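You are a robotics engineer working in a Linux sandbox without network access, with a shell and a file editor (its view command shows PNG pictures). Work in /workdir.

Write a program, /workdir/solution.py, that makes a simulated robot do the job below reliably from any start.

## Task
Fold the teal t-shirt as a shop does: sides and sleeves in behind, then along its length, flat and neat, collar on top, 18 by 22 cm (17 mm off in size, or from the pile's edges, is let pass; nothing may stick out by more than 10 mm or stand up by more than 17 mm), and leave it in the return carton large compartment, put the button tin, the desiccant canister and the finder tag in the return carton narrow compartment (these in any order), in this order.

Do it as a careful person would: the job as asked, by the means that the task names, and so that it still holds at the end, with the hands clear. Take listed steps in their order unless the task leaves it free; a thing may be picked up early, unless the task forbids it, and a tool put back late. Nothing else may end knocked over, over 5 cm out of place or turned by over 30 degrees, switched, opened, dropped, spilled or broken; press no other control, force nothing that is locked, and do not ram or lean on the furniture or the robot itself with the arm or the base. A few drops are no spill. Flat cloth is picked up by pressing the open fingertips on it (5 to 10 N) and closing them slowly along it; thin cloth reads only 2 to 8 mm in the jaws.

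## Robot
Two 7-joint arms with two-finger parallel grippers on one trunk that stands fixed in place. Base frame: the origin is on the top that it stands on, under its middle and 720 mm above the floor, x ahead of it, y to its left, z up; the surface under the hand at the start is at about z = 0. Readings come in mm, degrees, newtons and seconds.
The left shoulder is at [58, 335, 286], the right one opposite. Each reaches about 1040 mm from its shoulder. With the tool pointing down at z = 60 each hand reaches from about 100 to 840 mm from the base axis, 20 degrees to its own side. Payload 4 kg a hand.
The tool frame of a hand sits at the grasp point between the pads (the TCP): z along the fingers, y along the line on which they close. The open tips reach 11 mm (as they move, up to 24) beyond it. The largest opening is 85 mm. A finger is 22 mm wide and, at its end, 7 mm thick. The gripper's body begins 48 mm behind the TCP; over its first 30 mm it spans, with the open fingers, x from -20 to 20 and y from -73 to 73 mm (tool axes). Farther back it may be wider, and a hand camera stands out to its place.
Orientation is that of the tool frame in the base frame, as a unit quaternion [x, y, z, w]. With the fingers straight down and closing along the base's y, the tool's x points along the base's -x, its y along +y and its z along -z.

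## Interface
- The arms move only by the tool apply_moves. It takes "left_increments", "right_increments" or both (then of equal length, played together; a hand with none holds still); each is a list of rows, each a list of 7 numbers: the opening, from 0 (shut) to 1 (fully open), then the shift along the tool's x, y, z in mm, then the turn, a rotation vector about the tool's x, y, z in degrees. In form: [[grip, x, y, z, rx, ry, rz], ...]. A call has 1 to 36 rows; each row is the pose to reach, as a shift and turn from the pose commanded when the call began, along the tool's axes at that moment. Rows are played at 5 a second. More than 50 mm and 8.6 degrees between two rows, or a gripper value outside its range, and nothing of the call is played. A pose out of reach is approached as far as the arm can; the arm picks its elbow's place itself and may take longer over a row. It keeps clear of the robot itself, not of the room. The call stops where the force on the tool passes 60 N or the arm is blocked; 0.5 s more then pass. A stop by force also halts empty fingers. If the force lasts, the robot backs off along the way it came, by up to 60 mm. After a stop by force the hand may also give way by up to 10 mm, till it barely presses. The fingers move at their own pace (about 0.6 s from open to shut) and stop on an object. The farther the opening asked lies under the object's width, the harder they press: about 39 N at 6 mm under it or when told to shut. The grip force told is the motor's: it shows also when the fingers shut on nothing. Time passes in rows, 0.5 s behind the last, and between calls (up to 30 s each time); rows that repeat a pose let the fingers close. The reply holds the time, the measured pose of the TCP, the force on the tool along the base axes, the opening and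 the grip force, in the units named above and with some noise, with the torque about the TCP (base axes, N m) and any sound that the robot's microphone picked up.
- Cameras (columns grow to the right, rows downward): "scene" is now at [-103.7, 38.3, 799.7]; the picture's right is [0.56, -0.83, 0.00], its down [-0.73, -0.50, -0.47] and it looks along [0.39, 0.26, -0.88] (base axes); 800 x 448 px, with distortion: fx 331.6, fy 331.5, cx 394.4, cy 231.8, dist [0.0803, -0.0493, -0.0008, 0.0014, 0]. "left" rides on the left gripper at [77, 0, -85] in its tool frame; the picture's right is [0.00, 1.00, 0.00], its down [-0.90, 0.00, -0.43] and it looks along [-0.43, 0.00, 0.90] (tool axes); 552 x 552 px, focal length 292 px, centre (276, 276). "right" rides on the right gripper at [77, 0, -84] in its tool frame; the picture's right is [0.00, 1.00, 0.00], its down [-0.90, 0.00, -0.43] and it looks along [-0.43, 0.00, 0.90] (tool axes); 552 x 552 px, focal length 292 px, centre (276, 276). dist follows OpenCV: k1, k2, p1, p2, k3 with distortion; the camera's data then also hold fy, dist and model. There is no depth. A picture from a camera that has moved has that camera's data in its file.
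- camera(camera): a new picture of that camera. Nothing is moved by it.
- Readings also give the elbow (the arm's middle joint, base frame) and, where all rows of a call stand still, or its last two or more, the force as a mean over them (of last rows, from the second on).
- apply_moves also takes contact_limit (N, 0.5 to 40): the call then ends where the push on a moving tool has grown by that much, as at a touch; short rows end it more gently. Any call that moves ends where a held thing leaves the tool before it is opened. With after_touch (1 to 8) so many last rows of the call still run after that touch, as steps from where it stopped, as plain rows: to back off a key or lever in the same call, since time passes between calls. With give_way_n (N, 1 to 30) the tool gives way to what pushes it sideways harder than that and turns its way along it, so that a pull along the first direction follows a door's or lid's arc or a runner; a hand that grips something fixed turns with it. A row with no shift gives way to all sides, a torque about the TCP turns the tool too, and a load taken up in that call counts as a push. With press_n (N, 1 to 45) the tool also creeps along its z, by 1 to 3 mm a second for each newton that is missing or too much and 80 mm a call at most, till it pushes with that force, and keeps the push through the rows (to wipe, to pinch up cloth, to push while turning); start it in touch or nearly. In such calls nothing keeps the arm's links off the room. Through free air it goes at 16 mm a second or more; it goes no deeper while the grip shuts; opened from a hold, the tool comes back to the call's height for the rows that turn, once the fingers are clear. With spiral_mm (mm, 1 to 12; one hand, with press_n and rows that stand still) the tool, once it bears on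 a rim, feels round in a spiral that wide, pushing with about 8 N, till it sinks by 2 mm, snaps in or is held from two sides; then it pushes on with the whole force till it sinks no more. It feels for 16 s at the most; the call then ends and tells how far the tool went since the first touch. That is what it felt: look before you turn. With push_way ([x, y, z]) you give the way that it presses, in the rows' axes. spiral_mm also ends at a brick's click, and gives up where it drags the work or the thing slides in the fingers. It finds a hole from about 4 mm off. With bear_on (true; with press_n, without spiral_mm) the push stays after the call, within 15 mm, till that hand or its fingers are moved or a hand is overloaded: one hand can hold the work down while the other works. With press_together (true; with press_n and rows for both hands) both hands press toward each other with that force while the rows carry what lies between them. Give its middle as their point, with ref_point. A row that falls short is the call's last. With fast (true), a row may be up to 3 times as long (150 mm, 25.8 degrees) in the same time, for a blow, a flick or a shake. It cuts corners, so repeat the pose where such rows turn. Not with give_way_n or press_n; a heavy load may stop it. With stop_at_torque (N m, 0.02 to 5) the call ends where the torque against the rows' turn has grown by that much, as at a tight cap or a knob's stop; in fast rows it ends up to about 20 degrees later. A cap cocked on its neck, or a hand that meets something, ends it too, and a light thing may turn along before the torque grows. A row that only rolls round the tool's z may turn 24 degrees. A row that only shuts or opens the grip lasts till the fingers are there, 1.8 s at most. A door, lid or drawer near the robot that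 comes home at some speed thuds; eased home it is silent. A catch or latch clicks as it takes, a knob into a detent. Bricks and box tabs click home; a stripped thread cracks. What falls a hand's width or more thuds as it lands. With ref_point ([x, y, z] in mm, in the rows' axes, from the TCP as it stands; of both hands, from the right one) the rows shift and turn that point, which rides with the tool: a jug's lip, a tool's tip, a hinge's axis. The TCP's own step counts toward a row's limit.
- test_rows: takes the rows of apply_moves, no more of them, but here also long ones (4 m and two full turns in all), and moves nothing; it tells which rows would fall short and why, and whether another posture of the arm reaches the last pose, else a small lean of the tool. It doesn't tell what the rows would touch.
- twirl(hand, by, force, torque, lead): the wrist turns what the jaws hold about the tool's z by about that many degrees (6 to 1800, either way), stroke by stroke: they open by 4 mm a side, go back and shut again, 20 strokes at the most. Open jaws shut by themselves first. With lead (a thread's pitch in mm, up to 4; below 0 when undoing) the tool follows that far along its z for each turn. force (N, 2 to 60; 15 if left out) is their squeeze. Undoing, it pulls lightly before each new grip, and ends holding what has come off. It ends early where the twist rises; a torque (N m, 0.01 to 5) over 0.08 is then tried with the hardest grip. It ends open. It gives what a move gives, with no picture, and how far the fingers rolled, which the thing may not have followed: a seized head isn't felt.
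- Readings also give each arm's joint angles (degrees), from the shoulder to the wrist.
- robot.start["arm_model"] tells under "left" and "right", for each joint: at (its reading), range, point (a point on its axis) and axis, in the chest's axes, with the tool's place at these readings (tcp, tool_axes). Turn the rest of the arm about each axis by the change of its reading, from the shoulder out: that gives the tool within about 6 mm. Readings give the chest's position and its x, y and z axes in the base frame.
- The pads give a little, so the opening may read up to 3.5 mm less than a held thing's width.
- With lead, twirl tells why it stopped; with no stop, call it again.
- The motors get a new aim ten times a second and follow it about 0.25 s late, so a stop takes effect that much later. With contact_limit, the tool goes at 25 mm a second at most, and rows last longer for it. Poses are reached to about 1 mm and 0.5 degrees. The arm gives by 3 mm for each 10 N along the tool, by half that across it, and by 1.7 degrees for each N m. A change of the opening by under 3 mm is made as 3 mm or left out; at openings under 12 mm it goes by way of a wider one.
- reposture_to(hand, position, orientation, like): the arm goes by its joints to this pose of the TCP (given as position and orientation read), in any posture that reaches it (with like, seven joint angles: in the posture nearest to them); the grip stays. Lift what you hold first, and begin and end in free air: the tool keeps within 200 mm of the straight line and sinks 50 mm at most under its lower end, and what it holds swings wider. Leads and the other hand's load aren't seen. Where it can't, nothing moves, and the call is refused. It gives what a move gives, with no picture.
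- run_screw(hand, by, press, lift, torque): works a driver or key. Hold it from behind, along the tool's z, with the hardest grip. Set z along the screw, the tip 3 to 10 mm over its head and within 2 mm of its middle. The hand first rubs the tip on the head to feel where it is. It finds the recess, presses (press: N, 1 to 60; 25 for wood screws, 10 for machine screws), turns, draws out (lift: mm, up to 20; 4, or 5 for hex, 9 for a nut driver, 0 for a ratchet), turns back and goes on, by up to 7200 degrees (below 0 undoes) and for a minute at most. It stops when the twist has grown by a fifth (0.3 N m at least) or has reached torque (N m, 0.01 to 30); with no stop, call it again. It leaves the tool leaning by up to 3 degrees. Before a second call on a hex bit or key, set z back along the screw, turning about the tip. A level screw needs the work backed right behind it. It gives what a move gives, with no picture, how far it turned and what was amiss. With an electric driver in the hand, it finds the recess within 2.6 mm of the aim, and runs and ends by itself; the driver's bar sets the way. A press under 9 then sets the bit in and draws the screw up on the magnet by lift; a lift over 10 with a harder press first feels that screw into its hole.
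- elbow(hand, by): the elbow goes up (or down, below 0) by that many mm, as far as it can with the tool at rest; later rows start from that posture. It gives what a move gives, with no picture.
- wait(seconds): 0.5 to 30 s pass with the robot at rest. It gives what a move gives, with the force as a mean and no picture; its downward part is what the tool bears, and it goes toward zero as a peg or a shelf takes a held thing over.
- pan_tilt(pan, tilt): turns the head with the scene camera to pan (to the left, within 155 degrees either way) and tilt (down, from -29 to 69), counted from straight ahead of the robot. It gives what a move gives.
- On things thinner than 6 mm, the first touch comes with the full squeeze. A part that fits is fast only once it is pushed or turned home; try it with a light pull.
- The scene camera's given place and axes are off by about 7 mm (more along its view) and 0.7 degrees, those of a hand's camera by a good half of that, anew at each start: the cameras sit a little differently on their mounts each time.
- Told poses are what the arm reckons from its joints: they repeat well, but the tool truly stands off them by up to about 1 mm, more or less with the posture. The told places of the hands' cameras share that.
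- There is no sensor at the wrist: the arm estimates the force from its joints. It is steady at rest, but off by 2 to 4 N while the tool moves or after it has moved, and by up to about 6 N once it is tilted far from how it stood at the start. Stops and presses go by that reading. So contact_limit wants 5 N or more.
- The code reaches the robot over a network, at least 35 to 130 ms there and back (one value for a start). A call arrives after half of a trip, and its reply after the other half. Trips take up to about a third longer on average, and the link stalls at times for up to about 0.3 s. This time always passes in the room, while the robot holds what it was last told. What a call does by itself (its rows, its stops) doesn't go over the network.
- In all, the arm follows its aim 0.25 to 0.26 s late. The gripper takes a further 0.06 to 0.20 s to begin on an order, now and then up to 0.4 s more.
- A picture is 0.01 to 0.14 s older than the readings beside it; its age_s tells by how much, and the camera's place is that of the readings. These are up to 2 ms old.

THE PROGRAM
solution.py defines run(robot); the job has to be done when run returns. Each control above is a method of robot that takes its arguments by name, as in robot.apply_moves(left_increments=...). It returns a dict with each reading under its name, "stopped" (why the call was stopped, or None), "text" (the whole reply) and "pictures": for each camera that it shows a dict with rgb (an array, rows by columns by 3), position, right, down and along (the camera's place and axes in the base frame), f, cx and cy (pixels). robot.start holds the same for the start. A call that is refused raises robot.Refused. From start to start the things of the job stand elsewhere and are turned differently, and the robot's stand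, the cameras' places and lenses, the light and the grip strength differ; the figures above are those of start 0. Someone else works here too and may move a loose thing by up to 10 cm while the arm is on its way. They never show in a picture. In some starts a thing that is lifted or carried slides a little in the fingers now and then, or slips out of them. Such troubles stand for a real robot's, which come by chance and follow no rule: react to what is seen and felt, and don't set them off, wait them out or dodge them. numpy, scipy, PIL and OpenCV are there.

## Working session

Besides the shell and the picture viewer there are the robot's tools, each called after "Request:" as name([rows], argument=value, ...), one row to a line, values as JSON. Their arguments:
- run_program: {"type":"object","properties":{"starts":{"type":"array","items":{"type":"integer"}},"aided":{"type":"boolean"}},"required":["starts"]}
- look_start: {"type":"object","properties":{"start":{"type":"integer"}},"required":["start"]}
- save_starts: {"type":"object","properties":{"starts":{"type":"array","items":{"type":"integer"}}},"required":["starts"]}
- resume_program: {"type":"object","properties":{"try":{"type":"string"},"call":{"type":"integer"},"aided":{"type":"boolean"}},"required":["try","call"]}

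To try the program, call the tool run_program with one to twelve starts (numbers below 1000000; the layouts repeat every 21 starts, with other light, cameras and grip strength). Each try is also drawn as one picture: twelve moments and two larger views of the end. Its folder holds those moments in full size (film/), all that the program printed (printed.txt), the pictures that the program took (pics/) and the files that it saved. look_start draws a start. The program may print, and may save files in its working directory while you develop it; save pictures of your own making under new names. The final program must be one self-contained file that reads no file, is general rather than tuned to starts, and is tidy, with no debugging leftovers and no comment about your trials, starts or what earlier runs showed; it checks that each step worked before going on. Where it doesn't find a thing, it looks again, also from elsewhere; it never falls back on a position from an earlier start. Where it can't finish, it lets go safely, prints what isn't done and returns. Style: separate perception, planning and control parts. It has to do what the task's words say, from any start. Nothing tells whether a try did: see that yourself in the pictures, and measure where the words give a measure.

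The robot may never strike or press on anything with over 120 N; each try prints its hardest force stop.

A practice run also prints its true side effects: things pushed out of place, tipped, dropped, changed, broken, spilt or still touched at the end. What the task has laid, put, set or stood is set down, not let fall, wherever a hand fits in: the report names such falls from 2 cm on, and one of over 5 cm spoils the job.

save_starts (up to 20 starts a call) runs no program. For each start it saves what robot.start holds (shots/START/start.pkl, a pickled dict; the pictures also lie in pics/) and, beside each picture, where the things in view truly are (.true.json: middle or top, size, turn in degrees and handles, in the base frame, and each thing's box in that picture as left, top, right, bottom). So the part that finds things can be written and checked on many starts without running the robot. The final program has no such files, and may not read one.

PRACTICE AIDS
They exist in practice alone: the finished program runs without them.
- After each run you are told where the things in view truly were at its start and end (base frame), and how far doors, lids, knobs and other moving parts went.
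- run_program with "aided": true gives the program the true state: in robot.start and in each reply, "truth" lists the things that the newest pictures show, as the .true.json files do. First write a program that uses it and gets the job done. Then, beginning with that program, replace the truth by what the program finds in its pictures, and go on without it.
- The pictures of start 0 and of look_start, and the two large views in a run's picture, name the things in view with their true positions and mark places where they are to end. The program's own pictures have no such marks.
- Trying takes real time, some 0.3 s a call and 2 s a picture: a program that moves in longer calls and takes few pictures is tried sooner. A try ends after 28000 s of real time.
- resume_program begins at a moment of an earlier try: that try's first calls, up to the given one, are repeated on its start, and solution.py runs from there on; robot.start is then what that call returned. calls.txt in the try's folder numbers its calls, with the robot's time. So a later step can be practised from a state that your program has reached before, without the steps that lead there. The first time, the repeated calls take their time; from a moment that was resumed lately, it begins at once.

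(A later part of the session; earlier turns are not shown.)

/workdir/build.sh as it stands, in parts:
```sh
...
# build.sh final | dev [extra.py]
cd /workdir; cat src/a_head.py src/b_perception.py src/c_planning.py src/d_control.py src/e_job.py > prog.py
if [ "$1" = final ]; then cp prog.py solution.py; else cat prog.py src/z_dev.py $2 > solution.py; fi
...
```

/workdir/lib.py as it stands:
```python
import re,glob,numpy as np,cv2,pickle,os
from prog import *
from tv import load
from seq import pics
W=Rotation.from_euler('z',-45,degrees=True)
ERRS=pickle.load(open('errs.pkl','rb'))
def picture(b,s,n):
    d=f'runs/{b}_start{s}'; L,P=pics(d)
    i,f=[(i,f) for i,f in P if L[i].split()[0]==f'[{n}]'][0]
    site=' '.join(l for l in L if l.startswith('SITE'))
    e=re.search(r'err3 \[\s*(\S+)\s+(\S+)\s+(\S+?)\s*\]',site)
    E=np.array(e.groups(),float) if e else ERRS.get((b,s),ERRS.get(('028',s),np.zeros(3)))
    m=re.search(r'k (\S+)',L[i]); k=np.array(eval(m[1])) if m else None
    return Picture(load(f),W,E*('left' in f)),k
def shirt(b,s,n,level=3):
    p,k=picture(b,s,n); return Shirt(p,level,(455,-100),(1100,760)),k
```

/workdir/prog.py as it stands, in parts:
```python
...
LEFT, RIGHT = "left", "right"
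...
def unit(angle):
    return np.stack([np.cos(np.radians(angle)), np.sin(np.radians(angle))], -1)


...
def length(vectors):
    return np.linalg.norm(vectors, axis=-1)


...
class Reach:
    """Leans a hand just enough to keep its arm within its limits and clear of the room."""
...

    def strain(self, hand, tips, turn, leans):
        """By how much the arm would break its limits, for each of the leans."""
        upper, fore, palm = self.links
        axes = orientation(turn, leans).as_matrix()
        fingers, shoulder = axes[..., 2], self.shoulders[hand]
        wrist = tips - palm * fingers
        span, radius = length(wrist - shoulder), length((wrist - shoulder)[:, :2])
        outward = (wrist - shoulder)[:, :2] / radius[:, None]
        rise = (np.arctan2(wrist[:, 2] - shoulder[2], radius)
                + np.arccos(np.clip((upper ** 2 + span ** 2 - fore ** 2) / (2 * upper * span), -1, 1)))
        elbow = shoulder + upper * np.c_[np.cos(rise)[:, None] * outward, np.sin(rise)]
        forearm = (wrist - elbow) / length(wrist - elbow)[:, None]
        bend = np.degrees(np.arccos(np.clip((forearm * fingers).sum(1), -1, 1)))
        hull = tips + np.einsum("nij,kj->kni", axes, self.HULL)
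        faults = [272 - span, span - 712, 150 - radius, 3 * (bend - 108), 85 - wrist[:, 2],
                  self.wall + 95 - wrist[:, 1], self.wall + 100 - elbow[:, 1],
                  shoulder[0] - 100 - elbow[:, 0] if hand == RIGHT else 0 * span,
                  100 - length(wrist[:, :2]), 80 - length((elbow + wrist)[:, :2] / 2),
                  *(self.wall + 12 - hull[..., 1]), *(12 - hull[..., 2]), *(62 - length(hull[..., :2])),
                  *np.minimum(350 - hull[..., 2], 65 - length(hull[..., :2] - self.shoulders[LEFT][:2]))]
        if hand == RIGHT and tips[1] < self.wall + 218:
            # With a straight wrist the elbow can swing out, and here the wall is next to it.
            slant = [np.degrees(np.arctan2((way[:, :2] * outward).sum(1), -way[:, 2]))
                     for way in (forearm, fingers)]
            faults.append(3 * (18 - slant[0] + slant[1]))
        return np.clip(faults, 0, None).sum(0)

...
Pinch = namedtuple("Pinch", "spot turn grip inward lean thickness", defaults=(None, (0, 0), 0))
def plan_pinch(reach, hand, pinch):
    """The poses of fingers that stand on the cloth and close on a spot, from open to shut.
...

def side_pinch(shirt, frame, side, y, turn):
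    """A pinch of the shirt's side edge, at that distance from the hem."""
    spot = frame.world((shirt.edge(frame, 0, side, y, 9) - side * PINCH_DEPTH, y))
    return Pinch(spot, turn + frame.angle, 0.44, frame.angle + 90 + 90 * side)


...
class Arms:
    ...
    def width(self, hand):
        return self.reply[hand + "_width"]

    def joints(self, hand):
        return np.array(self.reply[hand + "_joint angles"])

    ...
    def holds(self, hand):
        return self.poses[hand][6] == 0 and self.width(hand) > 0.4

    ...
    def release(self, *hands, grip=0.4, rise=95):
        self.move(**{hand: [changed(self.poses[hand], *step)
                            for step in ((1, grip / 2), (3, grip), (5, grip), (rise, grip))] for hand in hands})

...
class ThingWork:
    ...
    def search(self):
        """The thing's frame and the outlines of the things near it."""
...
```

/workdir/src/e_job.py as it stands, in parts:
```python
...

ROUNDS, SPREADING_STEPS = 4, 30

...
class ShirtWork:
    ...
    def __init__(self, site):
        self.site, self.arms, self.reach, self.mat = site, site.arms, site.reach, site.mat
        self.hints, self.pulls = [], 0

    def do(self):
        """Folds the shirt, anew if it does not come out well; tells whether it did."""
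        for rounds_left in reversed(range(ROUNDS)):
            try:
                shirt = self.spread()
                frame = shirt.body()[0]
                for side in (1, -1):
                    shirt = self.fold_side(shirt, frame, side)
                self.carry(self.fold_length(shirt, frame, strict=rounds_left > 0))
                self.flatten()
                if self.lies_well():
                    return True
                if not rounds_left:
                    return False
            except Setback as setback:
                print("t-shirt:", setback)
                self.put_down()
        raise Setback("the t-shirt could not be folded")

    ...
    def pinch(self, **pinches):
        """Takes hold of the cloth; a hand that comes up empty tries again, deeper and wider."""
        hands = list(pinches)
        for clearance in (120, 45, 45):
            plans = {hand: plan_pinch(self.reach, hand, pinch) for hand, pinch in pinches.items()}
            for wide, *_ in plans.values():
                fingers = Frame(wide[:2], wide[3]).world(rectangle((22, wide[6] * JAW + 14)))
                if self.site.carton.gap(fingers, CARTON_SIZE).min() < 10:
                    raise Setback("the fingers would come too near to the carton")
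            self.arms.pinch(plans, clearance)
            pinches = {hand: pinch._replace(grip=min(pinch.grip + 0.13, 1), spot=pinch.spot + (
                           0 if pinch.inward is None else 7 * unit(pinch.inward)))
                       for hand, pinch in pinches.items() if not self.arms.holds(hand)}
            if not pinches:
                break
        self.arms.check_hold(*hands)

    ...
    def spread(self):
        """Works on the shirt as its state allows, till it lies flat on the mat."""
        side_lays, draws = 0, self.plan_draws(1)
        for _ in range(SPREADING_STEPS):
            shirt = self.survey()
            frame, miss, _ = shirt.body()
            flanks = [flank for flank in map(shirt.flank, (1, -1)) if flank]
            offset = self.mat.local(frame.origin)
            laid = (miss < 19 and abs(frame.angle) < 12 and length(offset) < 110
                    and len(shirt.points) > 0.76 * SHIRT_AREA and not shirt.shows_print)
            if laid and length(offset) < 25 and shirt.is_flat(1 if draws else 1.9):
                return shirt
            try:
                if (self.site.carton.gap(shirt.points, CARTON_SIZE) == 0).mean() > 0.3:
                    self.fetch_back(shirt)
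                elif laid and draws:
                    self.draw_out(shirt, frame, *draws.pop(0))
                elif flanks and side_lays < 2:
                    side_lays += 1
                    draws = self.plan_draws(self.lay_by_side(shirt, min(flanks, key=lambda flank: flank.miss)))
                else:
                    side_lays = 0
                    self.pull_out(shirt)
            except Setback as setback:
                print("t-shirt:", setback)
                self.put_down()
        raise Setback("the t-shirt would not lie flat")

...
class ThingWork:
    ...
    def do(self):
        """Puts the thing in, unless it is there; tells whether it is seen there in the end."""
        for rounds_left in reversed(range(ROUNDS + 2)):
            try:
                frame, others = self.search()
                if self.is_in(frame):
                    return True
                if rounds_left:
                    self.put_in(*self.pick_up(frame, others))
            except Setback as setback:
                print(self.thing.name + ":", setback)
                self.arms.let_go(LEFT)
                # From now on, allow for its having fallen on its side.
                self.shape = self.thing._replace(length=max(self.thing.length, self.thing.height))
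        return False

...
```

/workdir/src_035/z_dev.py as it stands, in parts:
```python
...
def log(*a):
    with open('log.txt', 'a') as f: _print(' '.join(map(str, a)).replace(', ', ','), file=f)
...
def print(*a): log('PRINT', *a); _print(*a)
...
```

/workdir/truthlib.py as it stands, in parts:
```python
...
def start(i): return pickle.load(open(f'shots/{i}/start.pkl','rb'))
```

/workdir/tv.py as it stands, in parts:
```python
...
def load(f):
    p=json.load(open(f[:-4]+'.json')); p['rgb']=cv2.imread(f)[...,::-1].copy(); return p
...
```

```bash
cd /workdir && cat > t31.py <<'E'
import pickle,numpy as np,inspect,prog as S
from prog import *
import glob
st=pickle.load(open(sorted(glob.glob('shots/7/start.pkl')+glob.glob('shots/*/start.pkl'))[0],'rb'))
W=Rotation.from_euler('z',-45,degrees=True)
src=inspect.getsource(Reach.strain).replace('return np.clip(faults, 0, None).sum(0)','return np.clip(faults,0,None)')
import textwrap; exec(textwrap.dedent(src).replace('def strain','def faults_'))
R=Reach(st,W,-447); print(R.shoulders,R.links)
names=['span<','span>','radius','bend','wristz','wristwall','elbwall','elb','wristbase','forebase']+[f'{k}{i}' for k in('wall','z','base','sh') for i in range(len(R.HULL))]
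for u in (113,131,149):
  for lv in (0,12,18,24,30,36):
    for lu in (0,-6):
        f=faults_(R,'left',np.array([u,40,3.]),-92,np.array([[lu,lv]],float))[:,0]
        print(u,(lu,lv),{n:round(x) for n,x in zip(names,f) if x>0.5})
E
python t31.py; grep -n "pinch<fold_side" runs/036_start4[012]/log.txt | cut -c1-190 | awk 'NR%3==2'; grep " pinch" runs/036_start49/joints.txt | sed -n '20,30p'
```

```text
{'left': array([277.68083297, 195.93928907, 285.6       ]), 'right': array([-190.3531455, -281.1456562,  285.6      ])} [420.78184371 314.42151644 334.20003231]
113 (0, 0) {'span<': 39, 'base3': 14, 'base7': 12}
113 (-6, 0) {'span<': 63, 'base3': 7}
113 (0, 12) {'base3': 19, 'base7': 6}
113 (-6, 12) {'span<': 8, 'base3': 11}
113 (0, 18) {'base1': 3, 'base3': 20}
113 (-6, 18) {'base3': 12}
113 (0, 24) {'base1': 8, 'base3': 19, 'base5': 3}
113 (-6, 24) {'base1': 2, 'base3': 12}
113 (0, 30) {'base1': 12, 'base3': 18, 'base5': 8}
113 (-6, 30) {'base1': 6, 'base3': 11}
113 (0, 36) {'base1': 15, 'base3': 17, 'base5': 9}
113 (-6, 36) {'base1': 8, 'base3': 9}
131 (0, 0) {'span<': 52}
131 (-6, 0) {'span<': 74}
131 (0, 12) {'base3': 1}
131 (-6, 12) {'span<': 17}
131 (0, 18) {'base3': 2}
131 (-6, 18) {}
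131 (0, 24) {'base3': 1}
131 (-6, 24) {}
131 (0, 30) {'base3': 1}
131 (-6, 30) {}
131 (0, 36) {}
131 (-6, 36) {}
149 (0, 0) {'span<': 63}
149 (-6, 0) {'span<': 83}
149 (0, 12) {'span<': 9}
149 (-6, 12) {'span<': 24}
149 (0, 18) {}
149 (-6, 18) {}
149 (0, 24) {}
149 (-6, 24) {}
149 (0, 30) {}
149 (-6, 30) {}
149 (0, 36) {}
149 (-6, 36) {}
runs/036_start40/log.txt:78:[70 785 t=156.2] pinch<fold_side 5 L[461,49,4] t-89 l[-1,12] w38.3 F[-2,0,6] | R[561,-253,6] t91 l[9,0] w36.5 F[-2,3,6] 
runs/036_start40/log.txt:85:[77 869 t=173.4] pinch<fold_side 5 L[151,44,5] t-89 l[0,18] w38.0 F[-2,0,7] | R[64,-262,5] t91 l[1,-21] w38.3 F[-2,1,6] 
runs/036_start41/log.txt:80:[72 831 t=151.2] pinch<fold_side 5 L[459,45,3] t-89 l[0,12] w38.0 F[-1,1,8] | R[556,-257,5] t91 l[6,0] w36.1 F[0,-1,5] 
runs/036_start41/log.txt:88:[80 914 t=168.8] pinch<fold_side 5 L[148,39,5] t-89 l[0,18] w37.6 F[0,0,9] | R[61,-268,6] t91 l[0,-24] w36.5 F[0,0,9] 
runs/036_start42/log.txt:81:[73 838 t=162.0] pinch<fold_side 5 L[461,32,3] t-91 l[0,9] w37.2 F[0,2,6] | R[549,-271,5] t89 l[6,0] w38.8 F[0,1,6] 
runs/036_start42/log.txt:88:[80 914 t=178.2] pinch<fold_side 5 L[147,37,4] t-91 l[1,15] w37.6 F[-1,1,6] | R[57,-266,5] t89 l[0,-21] w36.5 F[2,-1,8] 
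90 pinch Lq[-32,62,-71,136,69,67,-45]e[637,115,488] Rq[45,72,-1,33,1,75,88]e[209,-279,416]
91 pinch Lq[-29,61,-71,138,68,66,-50]e[630,97,492] Rq[45,68,-1,42,1,70,88]e[199,-279,445]
103 pinch Lq[10,35,-72,132,12,46,-44]e[422,2,633] Rq[90,15,8,134,26,50,32]e[-110,-202,692]
104 pinch Lq[29,48,-45,138,28,22,-49]e[368,-105,571] Rq[94,38,15,140,36,22,17]e[-15,-80,614]
105 pinch Lq[25,48,-46,139,32,22,-49]e[390,-100,568] Rq[91,38,14,138,35,24,20]e[-6,-90,615]
116 pinch Lq[38,28,-25,124,-18,58,-4]e[305,-3,658] Rq[74,16,-9,133,27,54,29]e[-86,-225,690]
117 pinch Lq[42,47,-21,126,-16,38,2]e[298,-115,573] Rq[81,38,0,139,44,29,7]e[24,-127,616]
118 pinch Lq[40,48,-20,127,-15,38,4]e[311,-116,572] Rq[79,38,0,136,43,31,11]e[28,-133,616]
119 pinch Lq[40,38,-23,129,-18,41,1]e[302,-64,619] Rq[79,38,0,136,43,31,11]e[28,-133,615]
120 pinch Lq[42,46,-22,129,-17,34,2]e[299,-107,582] Rq[79,38,0,136,43,31,11]e[28,-133,615]
121 pinch Lq[38,46,-20,130,-15,34,6]e[319,-107,580] Rq[79,38,0,136,43,31,11]e[28,-133,615]
```

```bash
cd /workdir && rm -f view/a.png; python sv.py 036 48 a=5 n=29 k=6 r=3.0; grep "BODY\|PRINT" runs/036_start48/log.txt | cut -c1-90 | sed -n '7,34p'
```

```text
PRINT t-shirt: folded to [184. 231.]
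PRINT t-shirt: pile of 185 by 217 mm,8 mm stick out
PRINT forced redo; was True
BODY [718.  76.] -13.8 miss 88.9 worst 192 area 37 span 229
BODY [414. -97.] 8.4 miss 97.9 worst 233 area 31 span 223
BODY [275. -25.] 21.4 miss 51.5 worst 150 area 69 span 366
BODY [315. -17.] -7.2 miss 45.5 worst 136 area 87 span 430
BODY [255. -68.] 18.7 miss 27.1 worst 110 area 102 span 422
BODY [304. -28.] 11.5 miss 62.2 worst 207 area 81 span 455
BODY [266. -28.] 22.5 miss 54.5 worst 158 area 75 span 391
BODY [274. -78.] -4.0 miss 67.2 worst 199 area 60 span 405
BODY [272. -36.] 26.2 miss 47.7 worst 136 area 81 span 443
BODY [368.  71.] 3.5 miss 20.5 worst 82 area 117 span 455
BODY [248. -98.] 21.6 miss 50.5 worst 141 area 77 span 475
BODY [250.  58.] -0.0 miss 4.3 worst 18 area 143 span 492
BODY [361.  58.] -2.2 miss 8.7 worst 57 area 136 span 489
BODY [369.  15.] -2.3 miss 6.0 worst 48 area 140 span 482
BODY [318.  13.] -2.1 miss 6.5 worst 46 area 141 span 486
BODY [308.  59.] 0.3 miss 3.8 worst 25 area 144 span 487
PRINT t-shirt: the t-shirt would not lie flat
BODY [352.  59.] -0.8 miss 3.7 worst 25 area 146 span 493
BODY [354.  11.] 0.5 miss 2.8 worst 18 area 147 span 494
BODY [312.  11.] -1.7 miss 3.1 worst 18 area 147 span 493
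BODY [307.  56.] 0.5 miss 1.4 worst 6 area 149 span 493
PRINT t-shirt: folded to [189. 229.]
PRINT t-shirt: pile of 187 by 217 mm,8 mm stick out
PRINT t-shirt: pile of 187 by 218 mm,8 mm stick out
PRINT done
```

View /workdir/view/a.png

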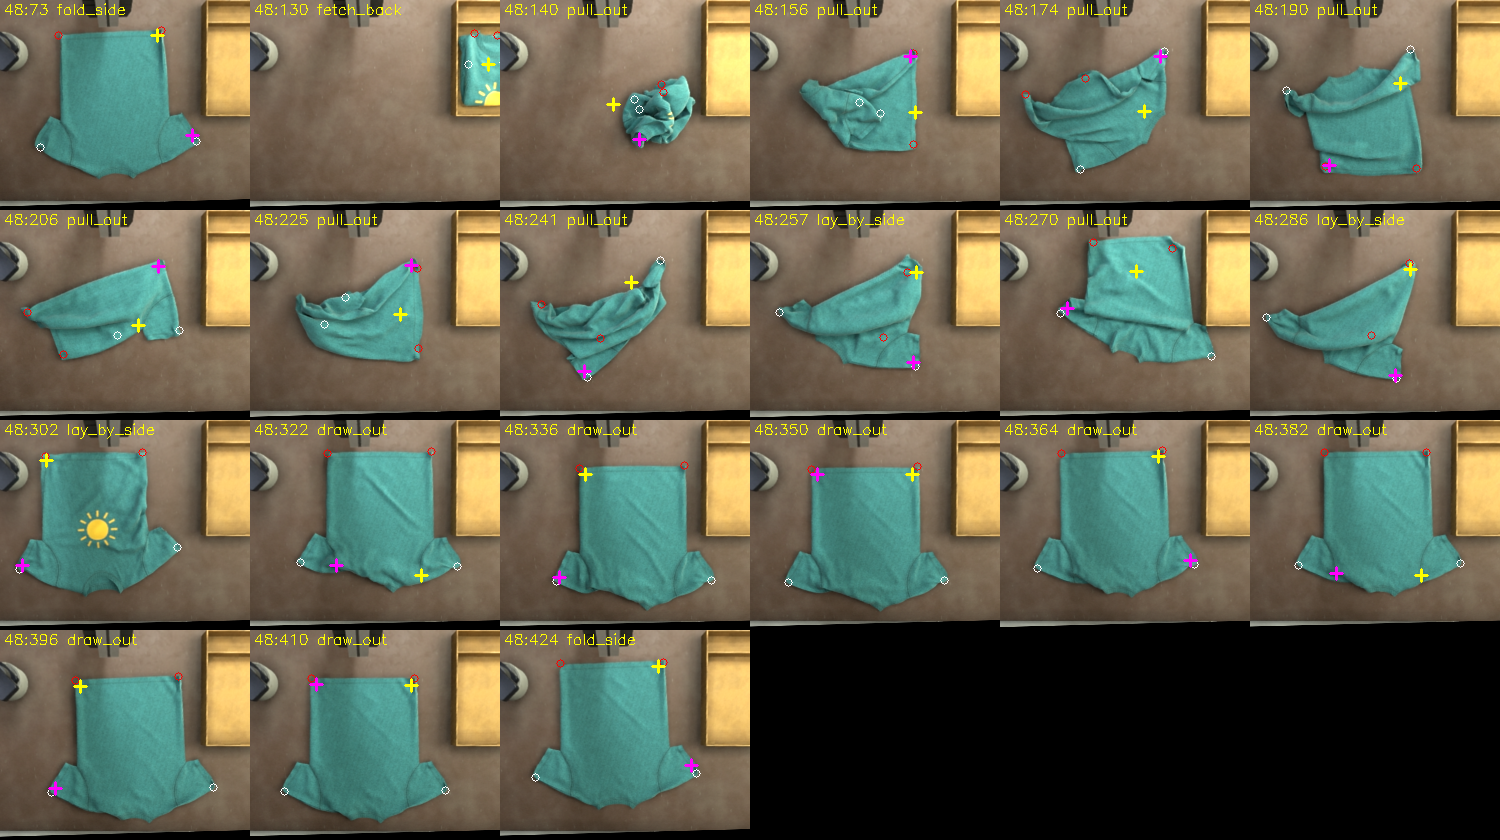

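```bash
cd /workdir && python - <<'E'
def sub(f,a,b):
    s=open(f).read(); assert s.count(a)==1,(f,a,s.count(a)); open(f,'w').write(s.replace(a,b))
J='src/e_job.py';P='src/c_planning.py';C='src/d_control.py'
sub(P,'''def side_pinch(''','''def plan_level_pinch(reach, hand, pinch):
    """The pinch's poses, turned a little if only so both fingertips can stand on the counter."""
    for by in (0, -25, 25, 0):
        inward = None if pinch.inward is None else pinch.inward + by
        plan = plan_pinch(reach, hand, pinch._replace(turn=pinch.turn + by, inward=inward))
        if abs(plan[0][4:6] @ unit(plan[0][3] + 90)) < 12:
            break
    return plan


def side_pinch(''')
sub(J,'''        """Takes hold of the cloth; a hand that comes up empty tries again, deeper and wider."""''','''        """Takes hold of the cloth; a hand that gets too little of it tries again, deeper and wider."""''')
sub(J,"{hand: plan_pinch(self.reach, hand, pinch) for","{hand: plan_level_pinch(self.reach, hand, pinch) for")
sub(J,"for hand, pinch in pinches.items() if not self.arms.holds(hand)}","for hand, pinch in pinches.items() if self.arms.width(hand) < FIRM_PINCH}")
sub(C,"self.width(hand) > 0.4","self.width(hand) > 0.2")
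sub(J,"ROUNDS, SPREADING_STEPS = 4, 30","ROUNDS, SPREADING_STEPS = 6, 90\nFIRM_PINCH = 1.3")
sub(J,"        self.hints, self.pulls = [], 0\n\n    def do","        self.hints, self.pulls, self.steps_left = [], 0, SPREADING_STEPS\n\n    def do")
sub(J,"        for _ in range(SPREADING_STEPS):\n","        while self.steps_left:\n            self.steps_left -= 1\n")
sub(J,"reversed(range(ROUNDS + 2))","reversed(range(ROUNDS))")
E
./build.sh dev x4.py; cat > t32.py <<'E'
import pickle,numpy as np,glob
from prog import *
st=pickle.load(open(sorted(glob.glob('shots/*/start.pkl'))[0],'rb')); W=Rotation.from_euler('z',-45,degrees=True); R=Reach(st,W,-447)
np.set_printoptions(precision=1,suppress=True,linewidth=150)
for u,v,a in ((131,42,-2),(125,42,2),(140,42,0),(150,42,0),(165,42,0),(137,37,-6),(120,0,0)):
    p=plan_level_pinch(R,LEFT,Pinch(np.array([u,v],float),-90+a,0.44,a)); print(u,v,p[0],p[-1],round(p[0][4:6] @ unit(p[0][3] + 90)),R.strain(LEFT,p[0][:3],p[0][3],p[0][None,4:6]))
for u,v in ((545,-255),(560,-255),(590,-290),(40,-260)):
    p=plan_level_pinch(R,RIGHT,Pinch(np.array([u,v],float),90,0.44,180*(u>300))); print(u,v,p[0],p[-1])
E
python t32.py
```

```text
1401 solution.py
131 42 [113.8  34.6   6.5 -67.  -15.   33.    0.4] [131.   42.    6.5 -67.  -15.   33.    0. ] -1 [0.]
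125 42 [106.3  41.2  10.2 -88.    3.  -66.    0.4] [125.   42.   10.1 -88.    3.  -66.    0. ] 1 [0.]
140 42 [121.4  41.7   2.8 -90.   -6.   15.    0.4] [140.   42.    2.8 -90.   -6.   15.    0. ] -6 [3.]
150 42 [131.3  42.    2.8 -90.    0.   15.    0.4] [150.   42.    2.8 -90.    0.   15.    0. ] 0 [0.6]
165 42 [146.3  42.    3.4 -90.    0.   18.    0.4] [165.   42.    3.4 -90.    0.   18.    0. ] 0 [0.]
137 37 [119.3  30.9   6.3 -71.  -12.   33.    0.4] [137.   37.    6.3 -71.  -12.   33.    0. ] -1 [0.]
120 0 [103.   -7.9   4.5 -65.   -9.   21.    0.4] [120.    0.    4.3 -65.   -9.   21.    0. ] 1 [0.]
545 -255 [ 563.5 -255.     0.9   90.     9.     0.     0.4] [ 545. -255.    0.   90.    9.    0.    0.]
560 -255 [ 576.8 -263.1    3.5   65.    12.    15.     0.4] [ 560.  -255.     3.5   65.    12.    15.     0. ]
590 -290 [ 606.7 -281.7    7.3  115.    21.   -36.     0.4] [ 590.  -290.     7.3  115.    21.   -36.     0. ]
40 -260 [  21.3 -260.     5.    90.     0.   -27.     0.4] [  40. -260.    5.   90.    0.  -27.    0.]
```

```bash
cd /workdir && cat > t32.py <<'E'
import pickle,numpy as np,glob
from prog import *
st=pickle.load(open(sorted(glob.glob('shots/*/start.pkl'))[0],'rb')); W=Rotation.from_euler('z',-45,degrees=True); R=Reach(st,W,-447)
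np.set_printoptions(precision=0,suppress=True,linewidth=150)
for u,v,a in ((131,42,-2),(125,42,2),(120,50,0),(137,37,-6),(120,0,0)):
  for by in (-60,-45,-30,0,25,45):
    p=plan_pinch(R,LEFT,Pinch(np.array([u,v],float),-90+a+by,0.44,a+by)); print(u,v,by,p[0][:6],'x',round(p[0][4:6] @ unit(p[0][3])),'y',round(p[0][4:6] @ unit(p[0][3] + 90)),R.strain(LEFT,p[0][:3],p[0][3],p[0][None,4:6]))
E
python t32.py
```

```text
131 42 -60 [ 124.   57.    8. -152.  -18.   24.] x 5 y -30 [0.]
131 42 -45 [ 119.   54.    6. -137.   -9.   21.] x -8 y -21 [1.]
131 42 -30 [ 116.   51.    5. -122.   -9.   18.] x -10 y -17 [0.]
131 42 0 [113.  42.   7. -92. -15.  21.] x -20 y -16 [0.]
131 42 25 [114.  35.   7. -67. -15.  33.] x -36 y -1 [0.]
131 42 45 [117.  29.   5. -47. -18.  21.] x -28 y 1 [0.]
125 42 -60 [ 117.   56.    8. -148.  -18.   24.] x 3 y -30 [0.]
125 42 -45 [ 112.   54.    6. -133.   -9.   21.] x -9 y -21 [1.]
125 42 -30 [ 109.   50.    7. -118.  -12.   21.] x -13 y -20 [0.]
125 42 0 [106.  41.  10. -88.   3. -66.] x 66 y 1 [0.]
125 42 25 [108.  34.   7. -63. -18.  36.] x -40 y 0 [0.]
125 42 45 [112.  28.   6. -43. -21.  21.] x -30 y 1 [0.]
120 50 -60 [ 113.   64.    9. -150.  -21.   27.] x 5 y -34 [0.]
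120 50 -45 [ 108.   61.    8. -135.  -15.   24.] x -6 y -28 [0.]
120 50 -30 [ 105.   58.    7. -120.  -15.   21.] x -11 y -23 [0.]
120 50 0 [101.  50.  10. -90.   0. -66.] x 66 y 0 [0.]
120 50 25 [103.  42.   8. -65. -21.  39.] x -44 y -3 [0.]
120 50 45 [107.  37.   6. -45. -24.  24.] x -34 y 0 [0.]
137 37 -60 [ 130.   53.    7. -156.  -15.   21.] x 5 y -25 [2.]
137 37 -45 [ 126.   50.    6. -141.   -9.   21.] x -6 y -22 [0.]
137 37 -30 [ 122.   47.    5. -126.   -6.   18.] x -11 y -15 [0.]
137 37 0 [119.  38.   6. -96. -12.  18.] x -17 y -14 [0.]
137 37 25 [119.  31.   6. -71. -12.  33.] x -35 y -1 [0.]
137 37 45 [122.  25.   5. -51. -12.  18.] x -22 y 2 [0.]
120 0 -60 [ 112.   15.    6. -150.  -15.   15.] x 5 y -20 [0.]
120 0 -45 [ 107.   13.    3. -135.  -12.   12.] x 0 y -17 [0.]
120 0 -30 [ 105.    8.    6. -120.  -18.   15.] x -4 y -23 [1.]
120 0 0 [102.  -1.   9. -90. -12.  42.] x -42 y -12 [0.]
120 0 25 [103.  -8.   4. -65.  -9.  21.] x -23 y 1 [0.]
120 0 45 [107. -13.   2. -45.  -9.   9.] x -13 y 0 [0.]
```

```bash
cd /workdir && python - <<'E'
P='src/c_planning.py'; s=open(P).read(); i=s.index('def plan_level_pinch'); j=s.index('def side_pinch(')
s=s[:i]+'''def plan_level_pinch(reach, hand, pinch):
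    """The pinch's poses, turned where the arm would else lean a fingertip off the counter."""
    def awkwardness(plan):
        turn, lean = plan[0][3], plan[0][4:6]
        return max(12, length(lean) / 3, abs(lean @ unit(turn + 90)))

    variants = [pinch._replace(turn=pinch.turn + by, inward=None if pinch.inward is None else pinch.inward + by)
                for by in (0, 35, -35)]
    return min((plan_pinch(reach, hand, variant) for variant in variants), key=awkwardness)


'''+s[j:]
open(P,'w').write(s)
E
./build.sh dev x4.py; cat > t32.py <<'E'
import pickle,numpy as np,glob,time
from prog import *
st=pickle.load(open(sorted(glob.glob('shots/*/start.pkl'))[0],'rb')); W=Rotation.from_euler('z',-45,degrees=True); R=Reach(st,W,-447)
np.set_printoptions(precision=1,suppress=True,linewidth=150); t=time.time()
for u,v,a in ((131,42,-2),(125,42,2),(140,42,0),(150,42,0),(165,42,0),(137,37,-6),(120,0,0)):
    p=plan_level_pinch(R,LEFT,Pinch(np.array([u,v],float),-90+a,0.44,a)); print(u,v,p[0],round(p[0][4:6] @ unit(p[0][3] + 90)),R.strain(LEFT,p[0][:3],p[0][3],p[0][None,4:6]))
for u,v in ((545,-255),(560,-255),(590,-290),(40,-260)):
    p=plan_level_pinch(R,RIGHT,Pinch(np.array([u,v],float),90,0.44,180*(u>300))); print(u,v,p[0])
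print(time.time()-t)
E
python t32.py; grep -h "pinch<" runs/036_*/log.txt | python -c "
import sys,re,numpy as np,collections
C=collections.Counter()
for l in sys.stdin:
    for h,p,t,ln,w in re.findall(r'([LR])(\[[-\d,]+\]) t(\S+) l(\S+) w(\S+)',l):
        p=eval(p);ln=np.array(eval(ln));t=np.radians(float(t))
        if p[2]<14 and float(w)>20:
            y=abs(ln@[-np.sin(t),np.cos(t)])
            if y>=11 or np.linalg.norm(ln)>36: print(re.search(r'pinch<\w+',l)[0],h,p,round(np.degrees(t)),ln,round(y))
"
```

```text
1402 solution.py
131 42 [115.3  31.8   4.1 -57.  -12.   18.    0.4] 0 [0.]
125 42 [110.   30.8   5.  -53.  -15.   21.    0.4] 1 [0.]
140 42 [121.4  41.7   2.8 -90.   -6.   15.    0.4] -6 [3.]
150 42 [131.3  42.    2.8 -90.    0.   15.    0.4] 0 [0.6]
165 42 [146.3  42.    3.4 -90.    0.   18.    0.4] 0 [0.]
137 37 [120.6  28.    4.1 -61.   -9.   18.    0.4] 1 [0.]
120 0 [104.7 -10.7   2.8 -55.   -9.   12.    0.4] 0 [0.]
545 -255 [ 563.5 -255.     0.9   90.     9.     0.     0.4]
560 -255 [ 578.3 -255.     1.9   90.    12.     0.     0.4]
590 -290 [ 605.3 -279.2    5.5  125.    18.   -24.     0.4]
40 -260 [  21.3 -260.     5.    90.     0.   -27.     0.4]
0.3916304111480713
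pinch<lay_by_side L [95, 29, 12] -93 [ -4 -69] 0
pinch<lay_by_side L [92, 38, 13] -90 [  2 -66] 2
pinch<draw_out R [111, -10, 8] 92 [-3 39] 2
pinch<fold_side L [114, 44, 9] -94 [-15  21] 16
pinch<lay_by_side L [106, 36, 12] -97 [-18  33] 22
pinch<lay_by_side L [108, 35, 12] -97 [-18  30] 22
pinch<lay_by_side L [109, 36, 13] -96 [-18  24] 20
pinch<lay_by_side L [91, 32, 12] -88 [  1 -67] 1
pinch<draw_out R [104, -23, 8] 92 [-3 36] 2
pinch<fold_side L [113, 40, 10] -94 [-15  27] 17
pinch<draw_out R [109, -19, 8] 92 [ 0 39] 1
pinch<draw_out L [113, 33, 8] -92 [-12  24] 13
```

```bash
cd /workdir && python - <<'E'
def sub(f,a,b):
    s=open(f).read(); assert s.count(a)==1,(f,a,s.count(a)); open(f,'w').write(s.replace(a,b))
J='src/e_job.py'
sub(J,'''        for clearance in (120, 45, 45):
            plans =''','''        for attempt in range(3):
            if attempt:
                self.arms.release(*pinches, rise=35)
            plans =''')
sub(J,"self.arms.pinch(plans, clearance)","self.arms.pinch(plans, 45 if attempt else 120)")
E
./build.sh dev x4.py; cat t22.py
```

```text
1404 solution.py
import glob,re,sys,time,numpy as np,prog as S,cv2
from lib import *
B=S.blurred
def heights(pictures,pile):
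    grid=pile.frame.world(np.dstack(np.meshgrid(np.arange(-110,110),np.arange(-130,130))))
    def pattern(p,h):
        g=np.log(p.colours(grid,h).sum(-1)+30); fine=B(g,1)-B(g,4)
        return fine/np.sqrt(B(fine**2,5)+1e-6)
    lv=np.arange(0,66,1.5); m=np.array([B(pattern(pictures[0],h)*pattern(pictures[1],h),6) for h in lv])
    return lv[m.argmax(0)],m.max(0),grid
b=sys.argv[1]; T=[]
for d in sorted(glob.glob(f'runs/{b}_*'),key=lambda d:int(d.split('start')[-1])):
    s=int(d.split('start')[-1]); L,P=pics(d); I=[i for i,l in enumerate(L) if l.startswith('PRINT shirt')]
    if not I: continue
    N=lambda i:int(L[i].split()[0][1:-1]); a=[i for i,f in P if i>I[0]][:2]; l=[i for i,f in P if i<I[0]][-1]
    ps=[picture(b,s,N(i))[0] for i in a]; p0=picture(b,s,N(l))[0]; pile=S.Pile(p0,16,(685,-45)); t=time.time(); h,q,g=heights(ps,pile); ins=pile.depth(g)>6; ok=ins&(q>.45)
    print(s,re.search(r'top \S+',L[l])[0],'size',pile.size.round(),'q %.2f ok %.2f'%(np.median(q[ins]),ok.sum()/ins.sum()),np.percentile(h[ok],(5,25,50,75,95,99,100)),'%.1fs'%(time.time()-t))
    im=cv2.applyColorMap(np.clip(h*255/45,0,255).astype(np.uint8),cv2.COLORMAP_TURBO); im[q<.45]//=3
    c=ps[0].colours(g,20)[...,::-1]; c=np.clip(c*150/np.median(c[...,1]),0,255).astype(np.uint8); im=np.hstack([c,im])[::-1].copy(); cv2.putText(im,str(s),(3,14),0,.5,(0,255,255)); T.append(im)
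while len(T)%4: T.append(0*T[0])
cv2.imwrite('view/a.png',np.vstack([np.hstack(T[i:i+4]) for i in range(0,len(T),4)]))
```

```bash
cd /workdir && sed -e "s/I=\[i for i,l in enumerate(L) if l.startswith('PRINT shirt')\]/I=[i for i,l in enumerate(L) if l.startswith('PRINT t-shirt: pile')][-2:]/" -e 's/S.Pile(p0,16,(685,-45))/S.Pile(p0,16,(685,-45))/' -e 's/len(T)%4/len(T)%3/; s/T\[i:i+4\]) for i in range(0,len(T),4)/T[i:i+3]) for i in range(0,len(T),3)/' t22.py > t33.py && rm -f view/a.png && python t33.py 036
```

```text
36 top 32.0 size [184. 216.] q 0.76 ok 0.97 [12.  19.5 22.5 25.5 30.  64.5 64.5] 0.4s
37 top 33.0 size [187. 218.] q 0.74 ok 0.95 [15.  22.5 25.5 27.  30.  64.5 64.5] 0.4s
38 top 36.0 size [186. 214.] q 0.70 ok 0.93 [18.  21.  24.  25.5 57.  64.5 64.5] 0.3s
39 top 32.0 size [188. 217.] q 0.74 ok 0.95 [18.  21.  25.5 28.5 63.  64.5 64.5] 0.3s
40 top 34.0 size [184. 214.] q 0.74 ok 0.94 [18.  22.5 24.  27.  31.5 64.5 64.5] 0.3s
41 top 33.0 size [189. 222.] q 0.78 ok 0.94 [19.5 22.5 25.5 28.5 31.5 61.5 64.5] 0.3s
42 top 32.0 size [182. 218.] q 0.75 ok 0.94 [12.  21.  24.  25.5 43.5 64.5 64.5] 0.4s
43 top 35.0 size [187. 221.] q 0.75 ok 0.94 [18.  21.  24.  25.5 30.  63.  64.5] 0.3s
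44 top 35.0 size [184. 220.] q 0.70 ok 0.92 [13.5 18.  21.  24.  27.  64.5 64.5] 0.3s
47 top 32.0 size [185. 216.] q 0.72 ok 0.90 [13.5 22.5 24.  27.  31.5 64.5 64.5] 0.3s
48 top 34.0 size [187. 219.] q 0.73 ok 0.93 [16.5 21.  24.  27.  31.5 63.  64.5] 0.3s
```

View /workdir/view/a.png

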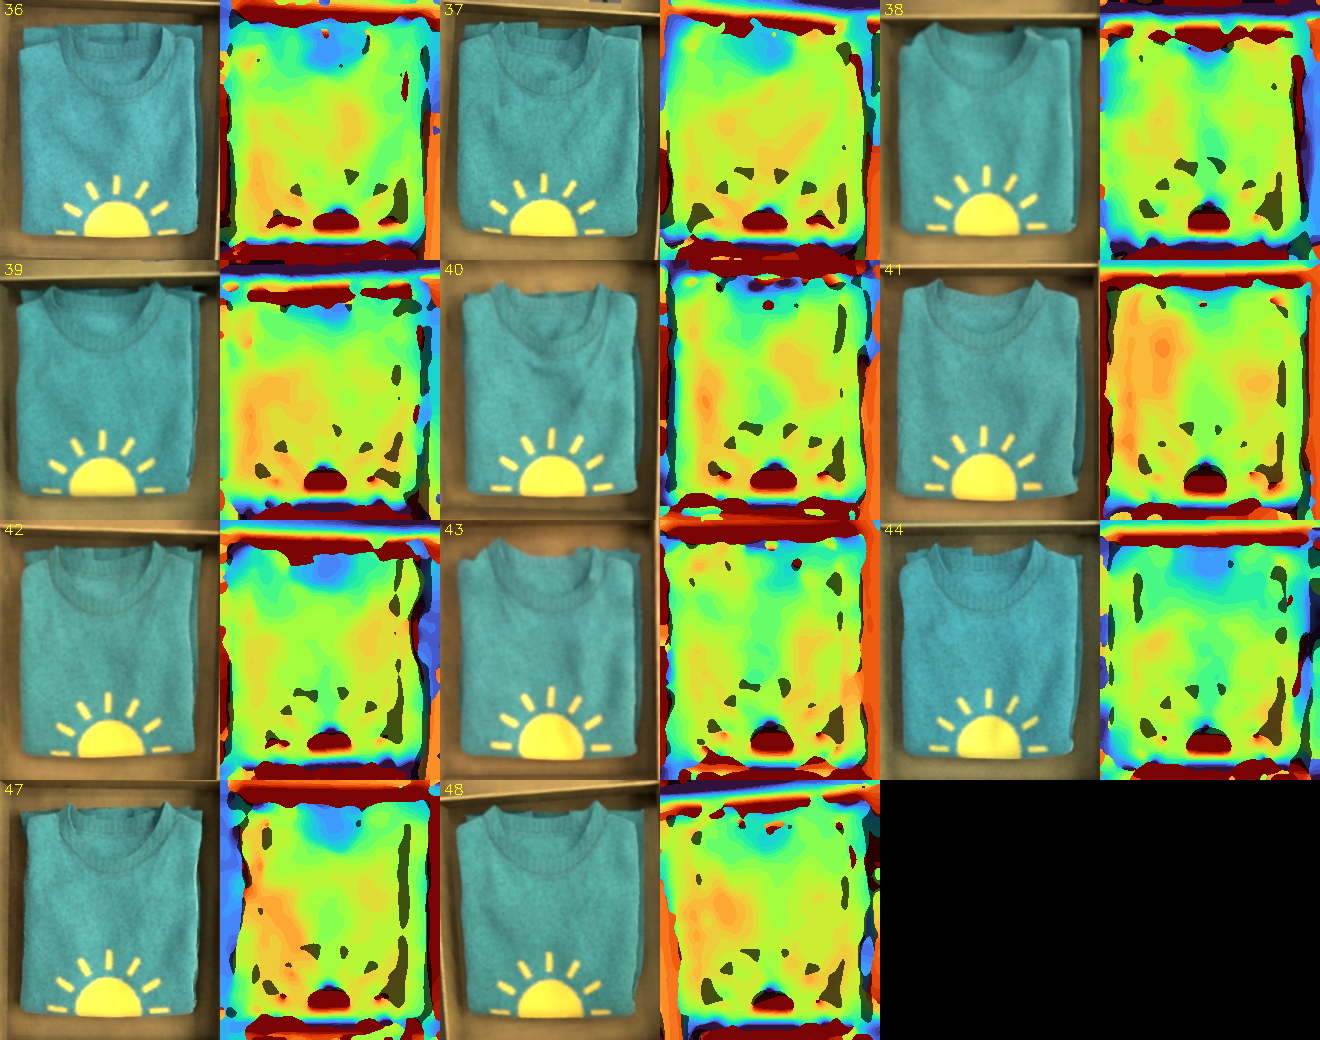

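```bash
cd /workdir && python - <<'E'
import glob,re,numpy as np
for d in sorted(glob.glob('runs/036_*')):
    L=open(d+'/log.txt').read(); wall=float(re.search(r'wall (\S+)',L)[1]); J=open(d+'/joints.txt').read().strip().split('\n')
    E=[(eval(e)[1]-wall,l.split()[0],l.split()[1],h) for l in J for h,e in re.findall(r'([LR])q\S+\]e(\[\S+\])',l)]
    F=[(round(float(np.linalg.norm(eval(f)))),l.split()[0],l.split()[3]) for l in L.split('\n') if l.startswith('[') for f in re.findall(r'F(\[\S+\])',l)]
    print(d[5:],'elbow-wall',min(E),'F',max(F),set(re.findall(r'NOTE (.{0,70})',L)))
E
grep -B3 -A2 "keeps its posture" runs/036_start36/log.txt | cut -c1-200; grep -B2 -A3 "^10[5-9] \|^11[0-2] " runs/036_start36/joints.txt | sed -n 1,16p
```

```text
036_start36 elbow-wall (90.0, '103', 'pinch', 'R') F (15, '[103', 'pinch<carry') set()
036_start37 elbow-wall (96.0, '438', 'pinch', 'R') F (18, '[173', 'pinch<carry') set()
036_start38 elbow-wall (85.0, '132', 'pinch', 'R') F (15, '[132', 'pinch<carry') set()
036_start39 elbow-wall (122.0, '107', 'pinch', 'R') F (16, '[107', 'pinch<carry') set()
036_start40 elbow-wall (127.0, '100', 'pinch', 'R') F (16, '[100', 'pinch<carry') set()
036_start41 elbow-wall (116.0, '58', 'pinch', 'R') F (18, '[107', 'pinch<carry') set()
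036_start42 elbow-wall (118.0, '105', 'pinch', 'R') F (15, '[105', 'pinch<carry') set()
036_start43 elbow-wall (117.0, '132', 'pinch', 'R') F (18, '[132', 'pinch<carry') set()
036_start44 elbow-wall (118.0, '207', 'draw', 'R') F (18, '[134', 'pinch<carry') set()
036_start47 elbow-wall (84.0, '104', 'pinch', 'R') F (16, '[104', 'pinch<carry') set()
036_start48 elbow-wall (115.0, '58', 'pinch', 'R') F (17, '[111', 'pinch<carry') set()
036_start49 elbow-wall (109.0, '212', 'draw', 'R') F (13, '[454', 'pinch<pull_out') set()
     [99] left k [[290,-262,6],[343,-268,4],[254,-186,16],[329,-183,22]] neck [325,-275,2] top 40.0 open 0.27
[100 1144 t=208.2] carry<do_job 12 L[423,-224,200] t4 l[0,0] w0.0 F[-1,0,0] | R[204,-238,199] t4 l[0,0] w0.0 F[0,-2,2] 
[101 1145 t=209.6] pinch<carry 4 L[386,-263,120] t4 l[-3,3] w73.3 F[1,1,-1] | R[246,-272,120] t4 l[2,4] w73.3 F[-2,-1,1] 
PRINT the right arm keeps its posture: it found no way there; nothing moved
[102 1154 t=211.2] pinch<carry 5 L[386,-263,4] t4 l[-3,4] w73.7 F[0,0,6] | R[247,-271,4] t4 l[3,4] w74.1 F[-2,0,10] 
[103 1203 t=213.6] pinch<carry 9 L[383,-231,5] t4 l[-3,17] w6.6 F[2,-2,14] | R[247,-238,5] t3 l[4,18] w8.6 F[2,-3,15] 
103 pinch Lq[53,55,38,88,-30,67,-55]e[235,-155,523] Rq[30,42,-8,111,-27,29,37]e[79,-352,599]
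104 draw Lq[53,35,38,110,-34,48,-44]e[248,-54,627] Rq[61,31,13,111,-12,35,8]e[18,-221,646]
105 draw Lq[68,6,50,106,-8,72,-65]e[265,145,704] Rq[77,18,18,90,-5,70,-10]e[-79,-212,687]
106 draw Lq[5,52,44,33,-39,103,-28]e[498,-62,539] Rq[53,54,16,30,-13,70,0]e[150,-233,529]
107 draw Lq[-6,50,33,88,-32,55,5]e[535,-9,552] Rq[72,74,20,33,-15,48,-19]e[172,-96,400]
108 release Lq[-4,43,38,84,-28,67,2]e[498,6,592] Rq[73,66,21,34,-14,52,-19]e[153,-99,452]
109 look Lq[-18,14,20,77,-15,88,82]e[373,148,693] Rq[56,12,21,107,-2,78,11]e[-104,-264,697]
111 flatten Lq[3,40,30,117,-37,33,6]e[462,-4,608] Rq[56,12,21,107,-2,78,11]e[-104,-264,697]
112 flatten Lq[6,34,36,116,-30,40,2]e[431,13,635] Rq[56,12,21,107,-2,78,11]e[-104,-264,697]
113 flatten Lq[0,42,11,102,-12,37,60]e[479,-6,597] Rq[57,12,21,107,-1,79,10]e[-103,-263,697]
114 flatten Lq[-4,48,12,79,-11,54,61]e[515,-10,568] Rq[57,12,21,107,-1,79,10]e[-103,-264,697]
115 look Lq[-22,14,13,77,-13,87,80]e[375,156,693] Rq[57,12,21,107,-1,79,10]e[-104,-263,697]
```

```bash
cd /workdir && ls && cat build.sh && wc -l src/* && cat x4.py
```

```text
__pycache__
aided.py
build.sh
cols.pkl
cu.py
dev.py
errs.pkl
fs.py
geo.py
grid.py
joints.txt
kin.py
layouts.json
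lg.sh
lib.py
log.txt
mock.py
mock2.py
mock3.py
mock4.py
mont.py
mp.py
pics
piles.py
pl.py
prog.py
rope.py
runs
sc.npy
seq.py
shots
show.py
solution.py
src
src_027
src_034
src_035
st.py
start0
surveys.py
sv.py
t1.py
t10.py
t11.py
t12.py
t13.py
t14.py
t15.py
t16.py
t17.py
t18.py
t19.py
t2.py
t20.py
t21.py
t22.py
t23.py
t24.py
t25.py
t26.py
t27.py
t28.py
t29.py
t3.py
t30.py
t31.py
t32.py
t33.py
t4.py
t5.py
t6.py
t7.py
t8.py
t9.py
things.pkl
things_res.pkl
truthlib.py
tv.py
view
x1.py
x2.py
x3.py
x4.py
xr.py
#!/bin/bash
# build.sh final | dev [extra.py]
cd /workdir; cat src/a_head.py src/b_perception.py src/c_planning.py src/d_control.py src/e_job.py > prog.py
if [ "$1" = final ]; then cp prog.py solution.py; else cat prog.py src/z_dev.py $2 > solution.py; fi
python -c "import ast;ast.parse(open('solution.py').read())" && wc -l solution.py
   88 src/a_head.py
  305 src/b_perception.py
  358 src/c_planning.py
  138 src/d_control.py
  449 src/e_job.py
   40 src/z_dev.py
 1378 total
SPREADING_STEPS, ROUNDS = 16, 3
_body = Shirt.body
def _b(s):
    f, m, w = r = _body(s)
    if not hasattr(s, 'logged'): s.logged = 1; log('BODY', f.origin.round(), round(f.angle, 1), 'miss', round(m,1), 'worst', round(w), 'area', len(s.points)//1000, 'span', round(np.ptp(f.local(s.rim)[:, 0])))
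    return r
Shirt.body = _b
_pile = Pile.__init__
def _p(s, *a):
    _pile(s, *a); log('PILE', s.frame.origin.round(), round(s.frame.angle), s.size.round(), 'out', round(s.sticks_out()), 'fill', round(s.fill, 2), 'print', len(s.printed), s.shows_chest())
Pile.__init__ = _p
def stereo(site):
    for x in (55, -55): site.look(site.large_compartment().world((x, 20)), 350)
_site = Site.__init__
FORCE = []
def _s(site, robot):
    _site(site, robot); e = site.arms.camera_error; log('SITE wall', site.reach.wall, 'carton', site.carton.origin.round(1), round(site.carton.angle,1), 'err3', e.round(1), 'frame', site.arms.to_work.as_rotvec(degrees=True)[2].round(1))
    if int(robot.start['pictures']['scene']['rgb'].sum()) % 3 == 0: FORCE.append(1)
Site.__init__ = _s
_lw = ShirtWork.lies_well
def _l(s):
    r = _lw(s)
    if 'do_job' != _inspect.stack(0)[1].function: stereo(s.site)
    if FORCE: FORCE.pop(); print('forced redo; was', r); return False
    return r
ShirtWork.lies_well = _l
```

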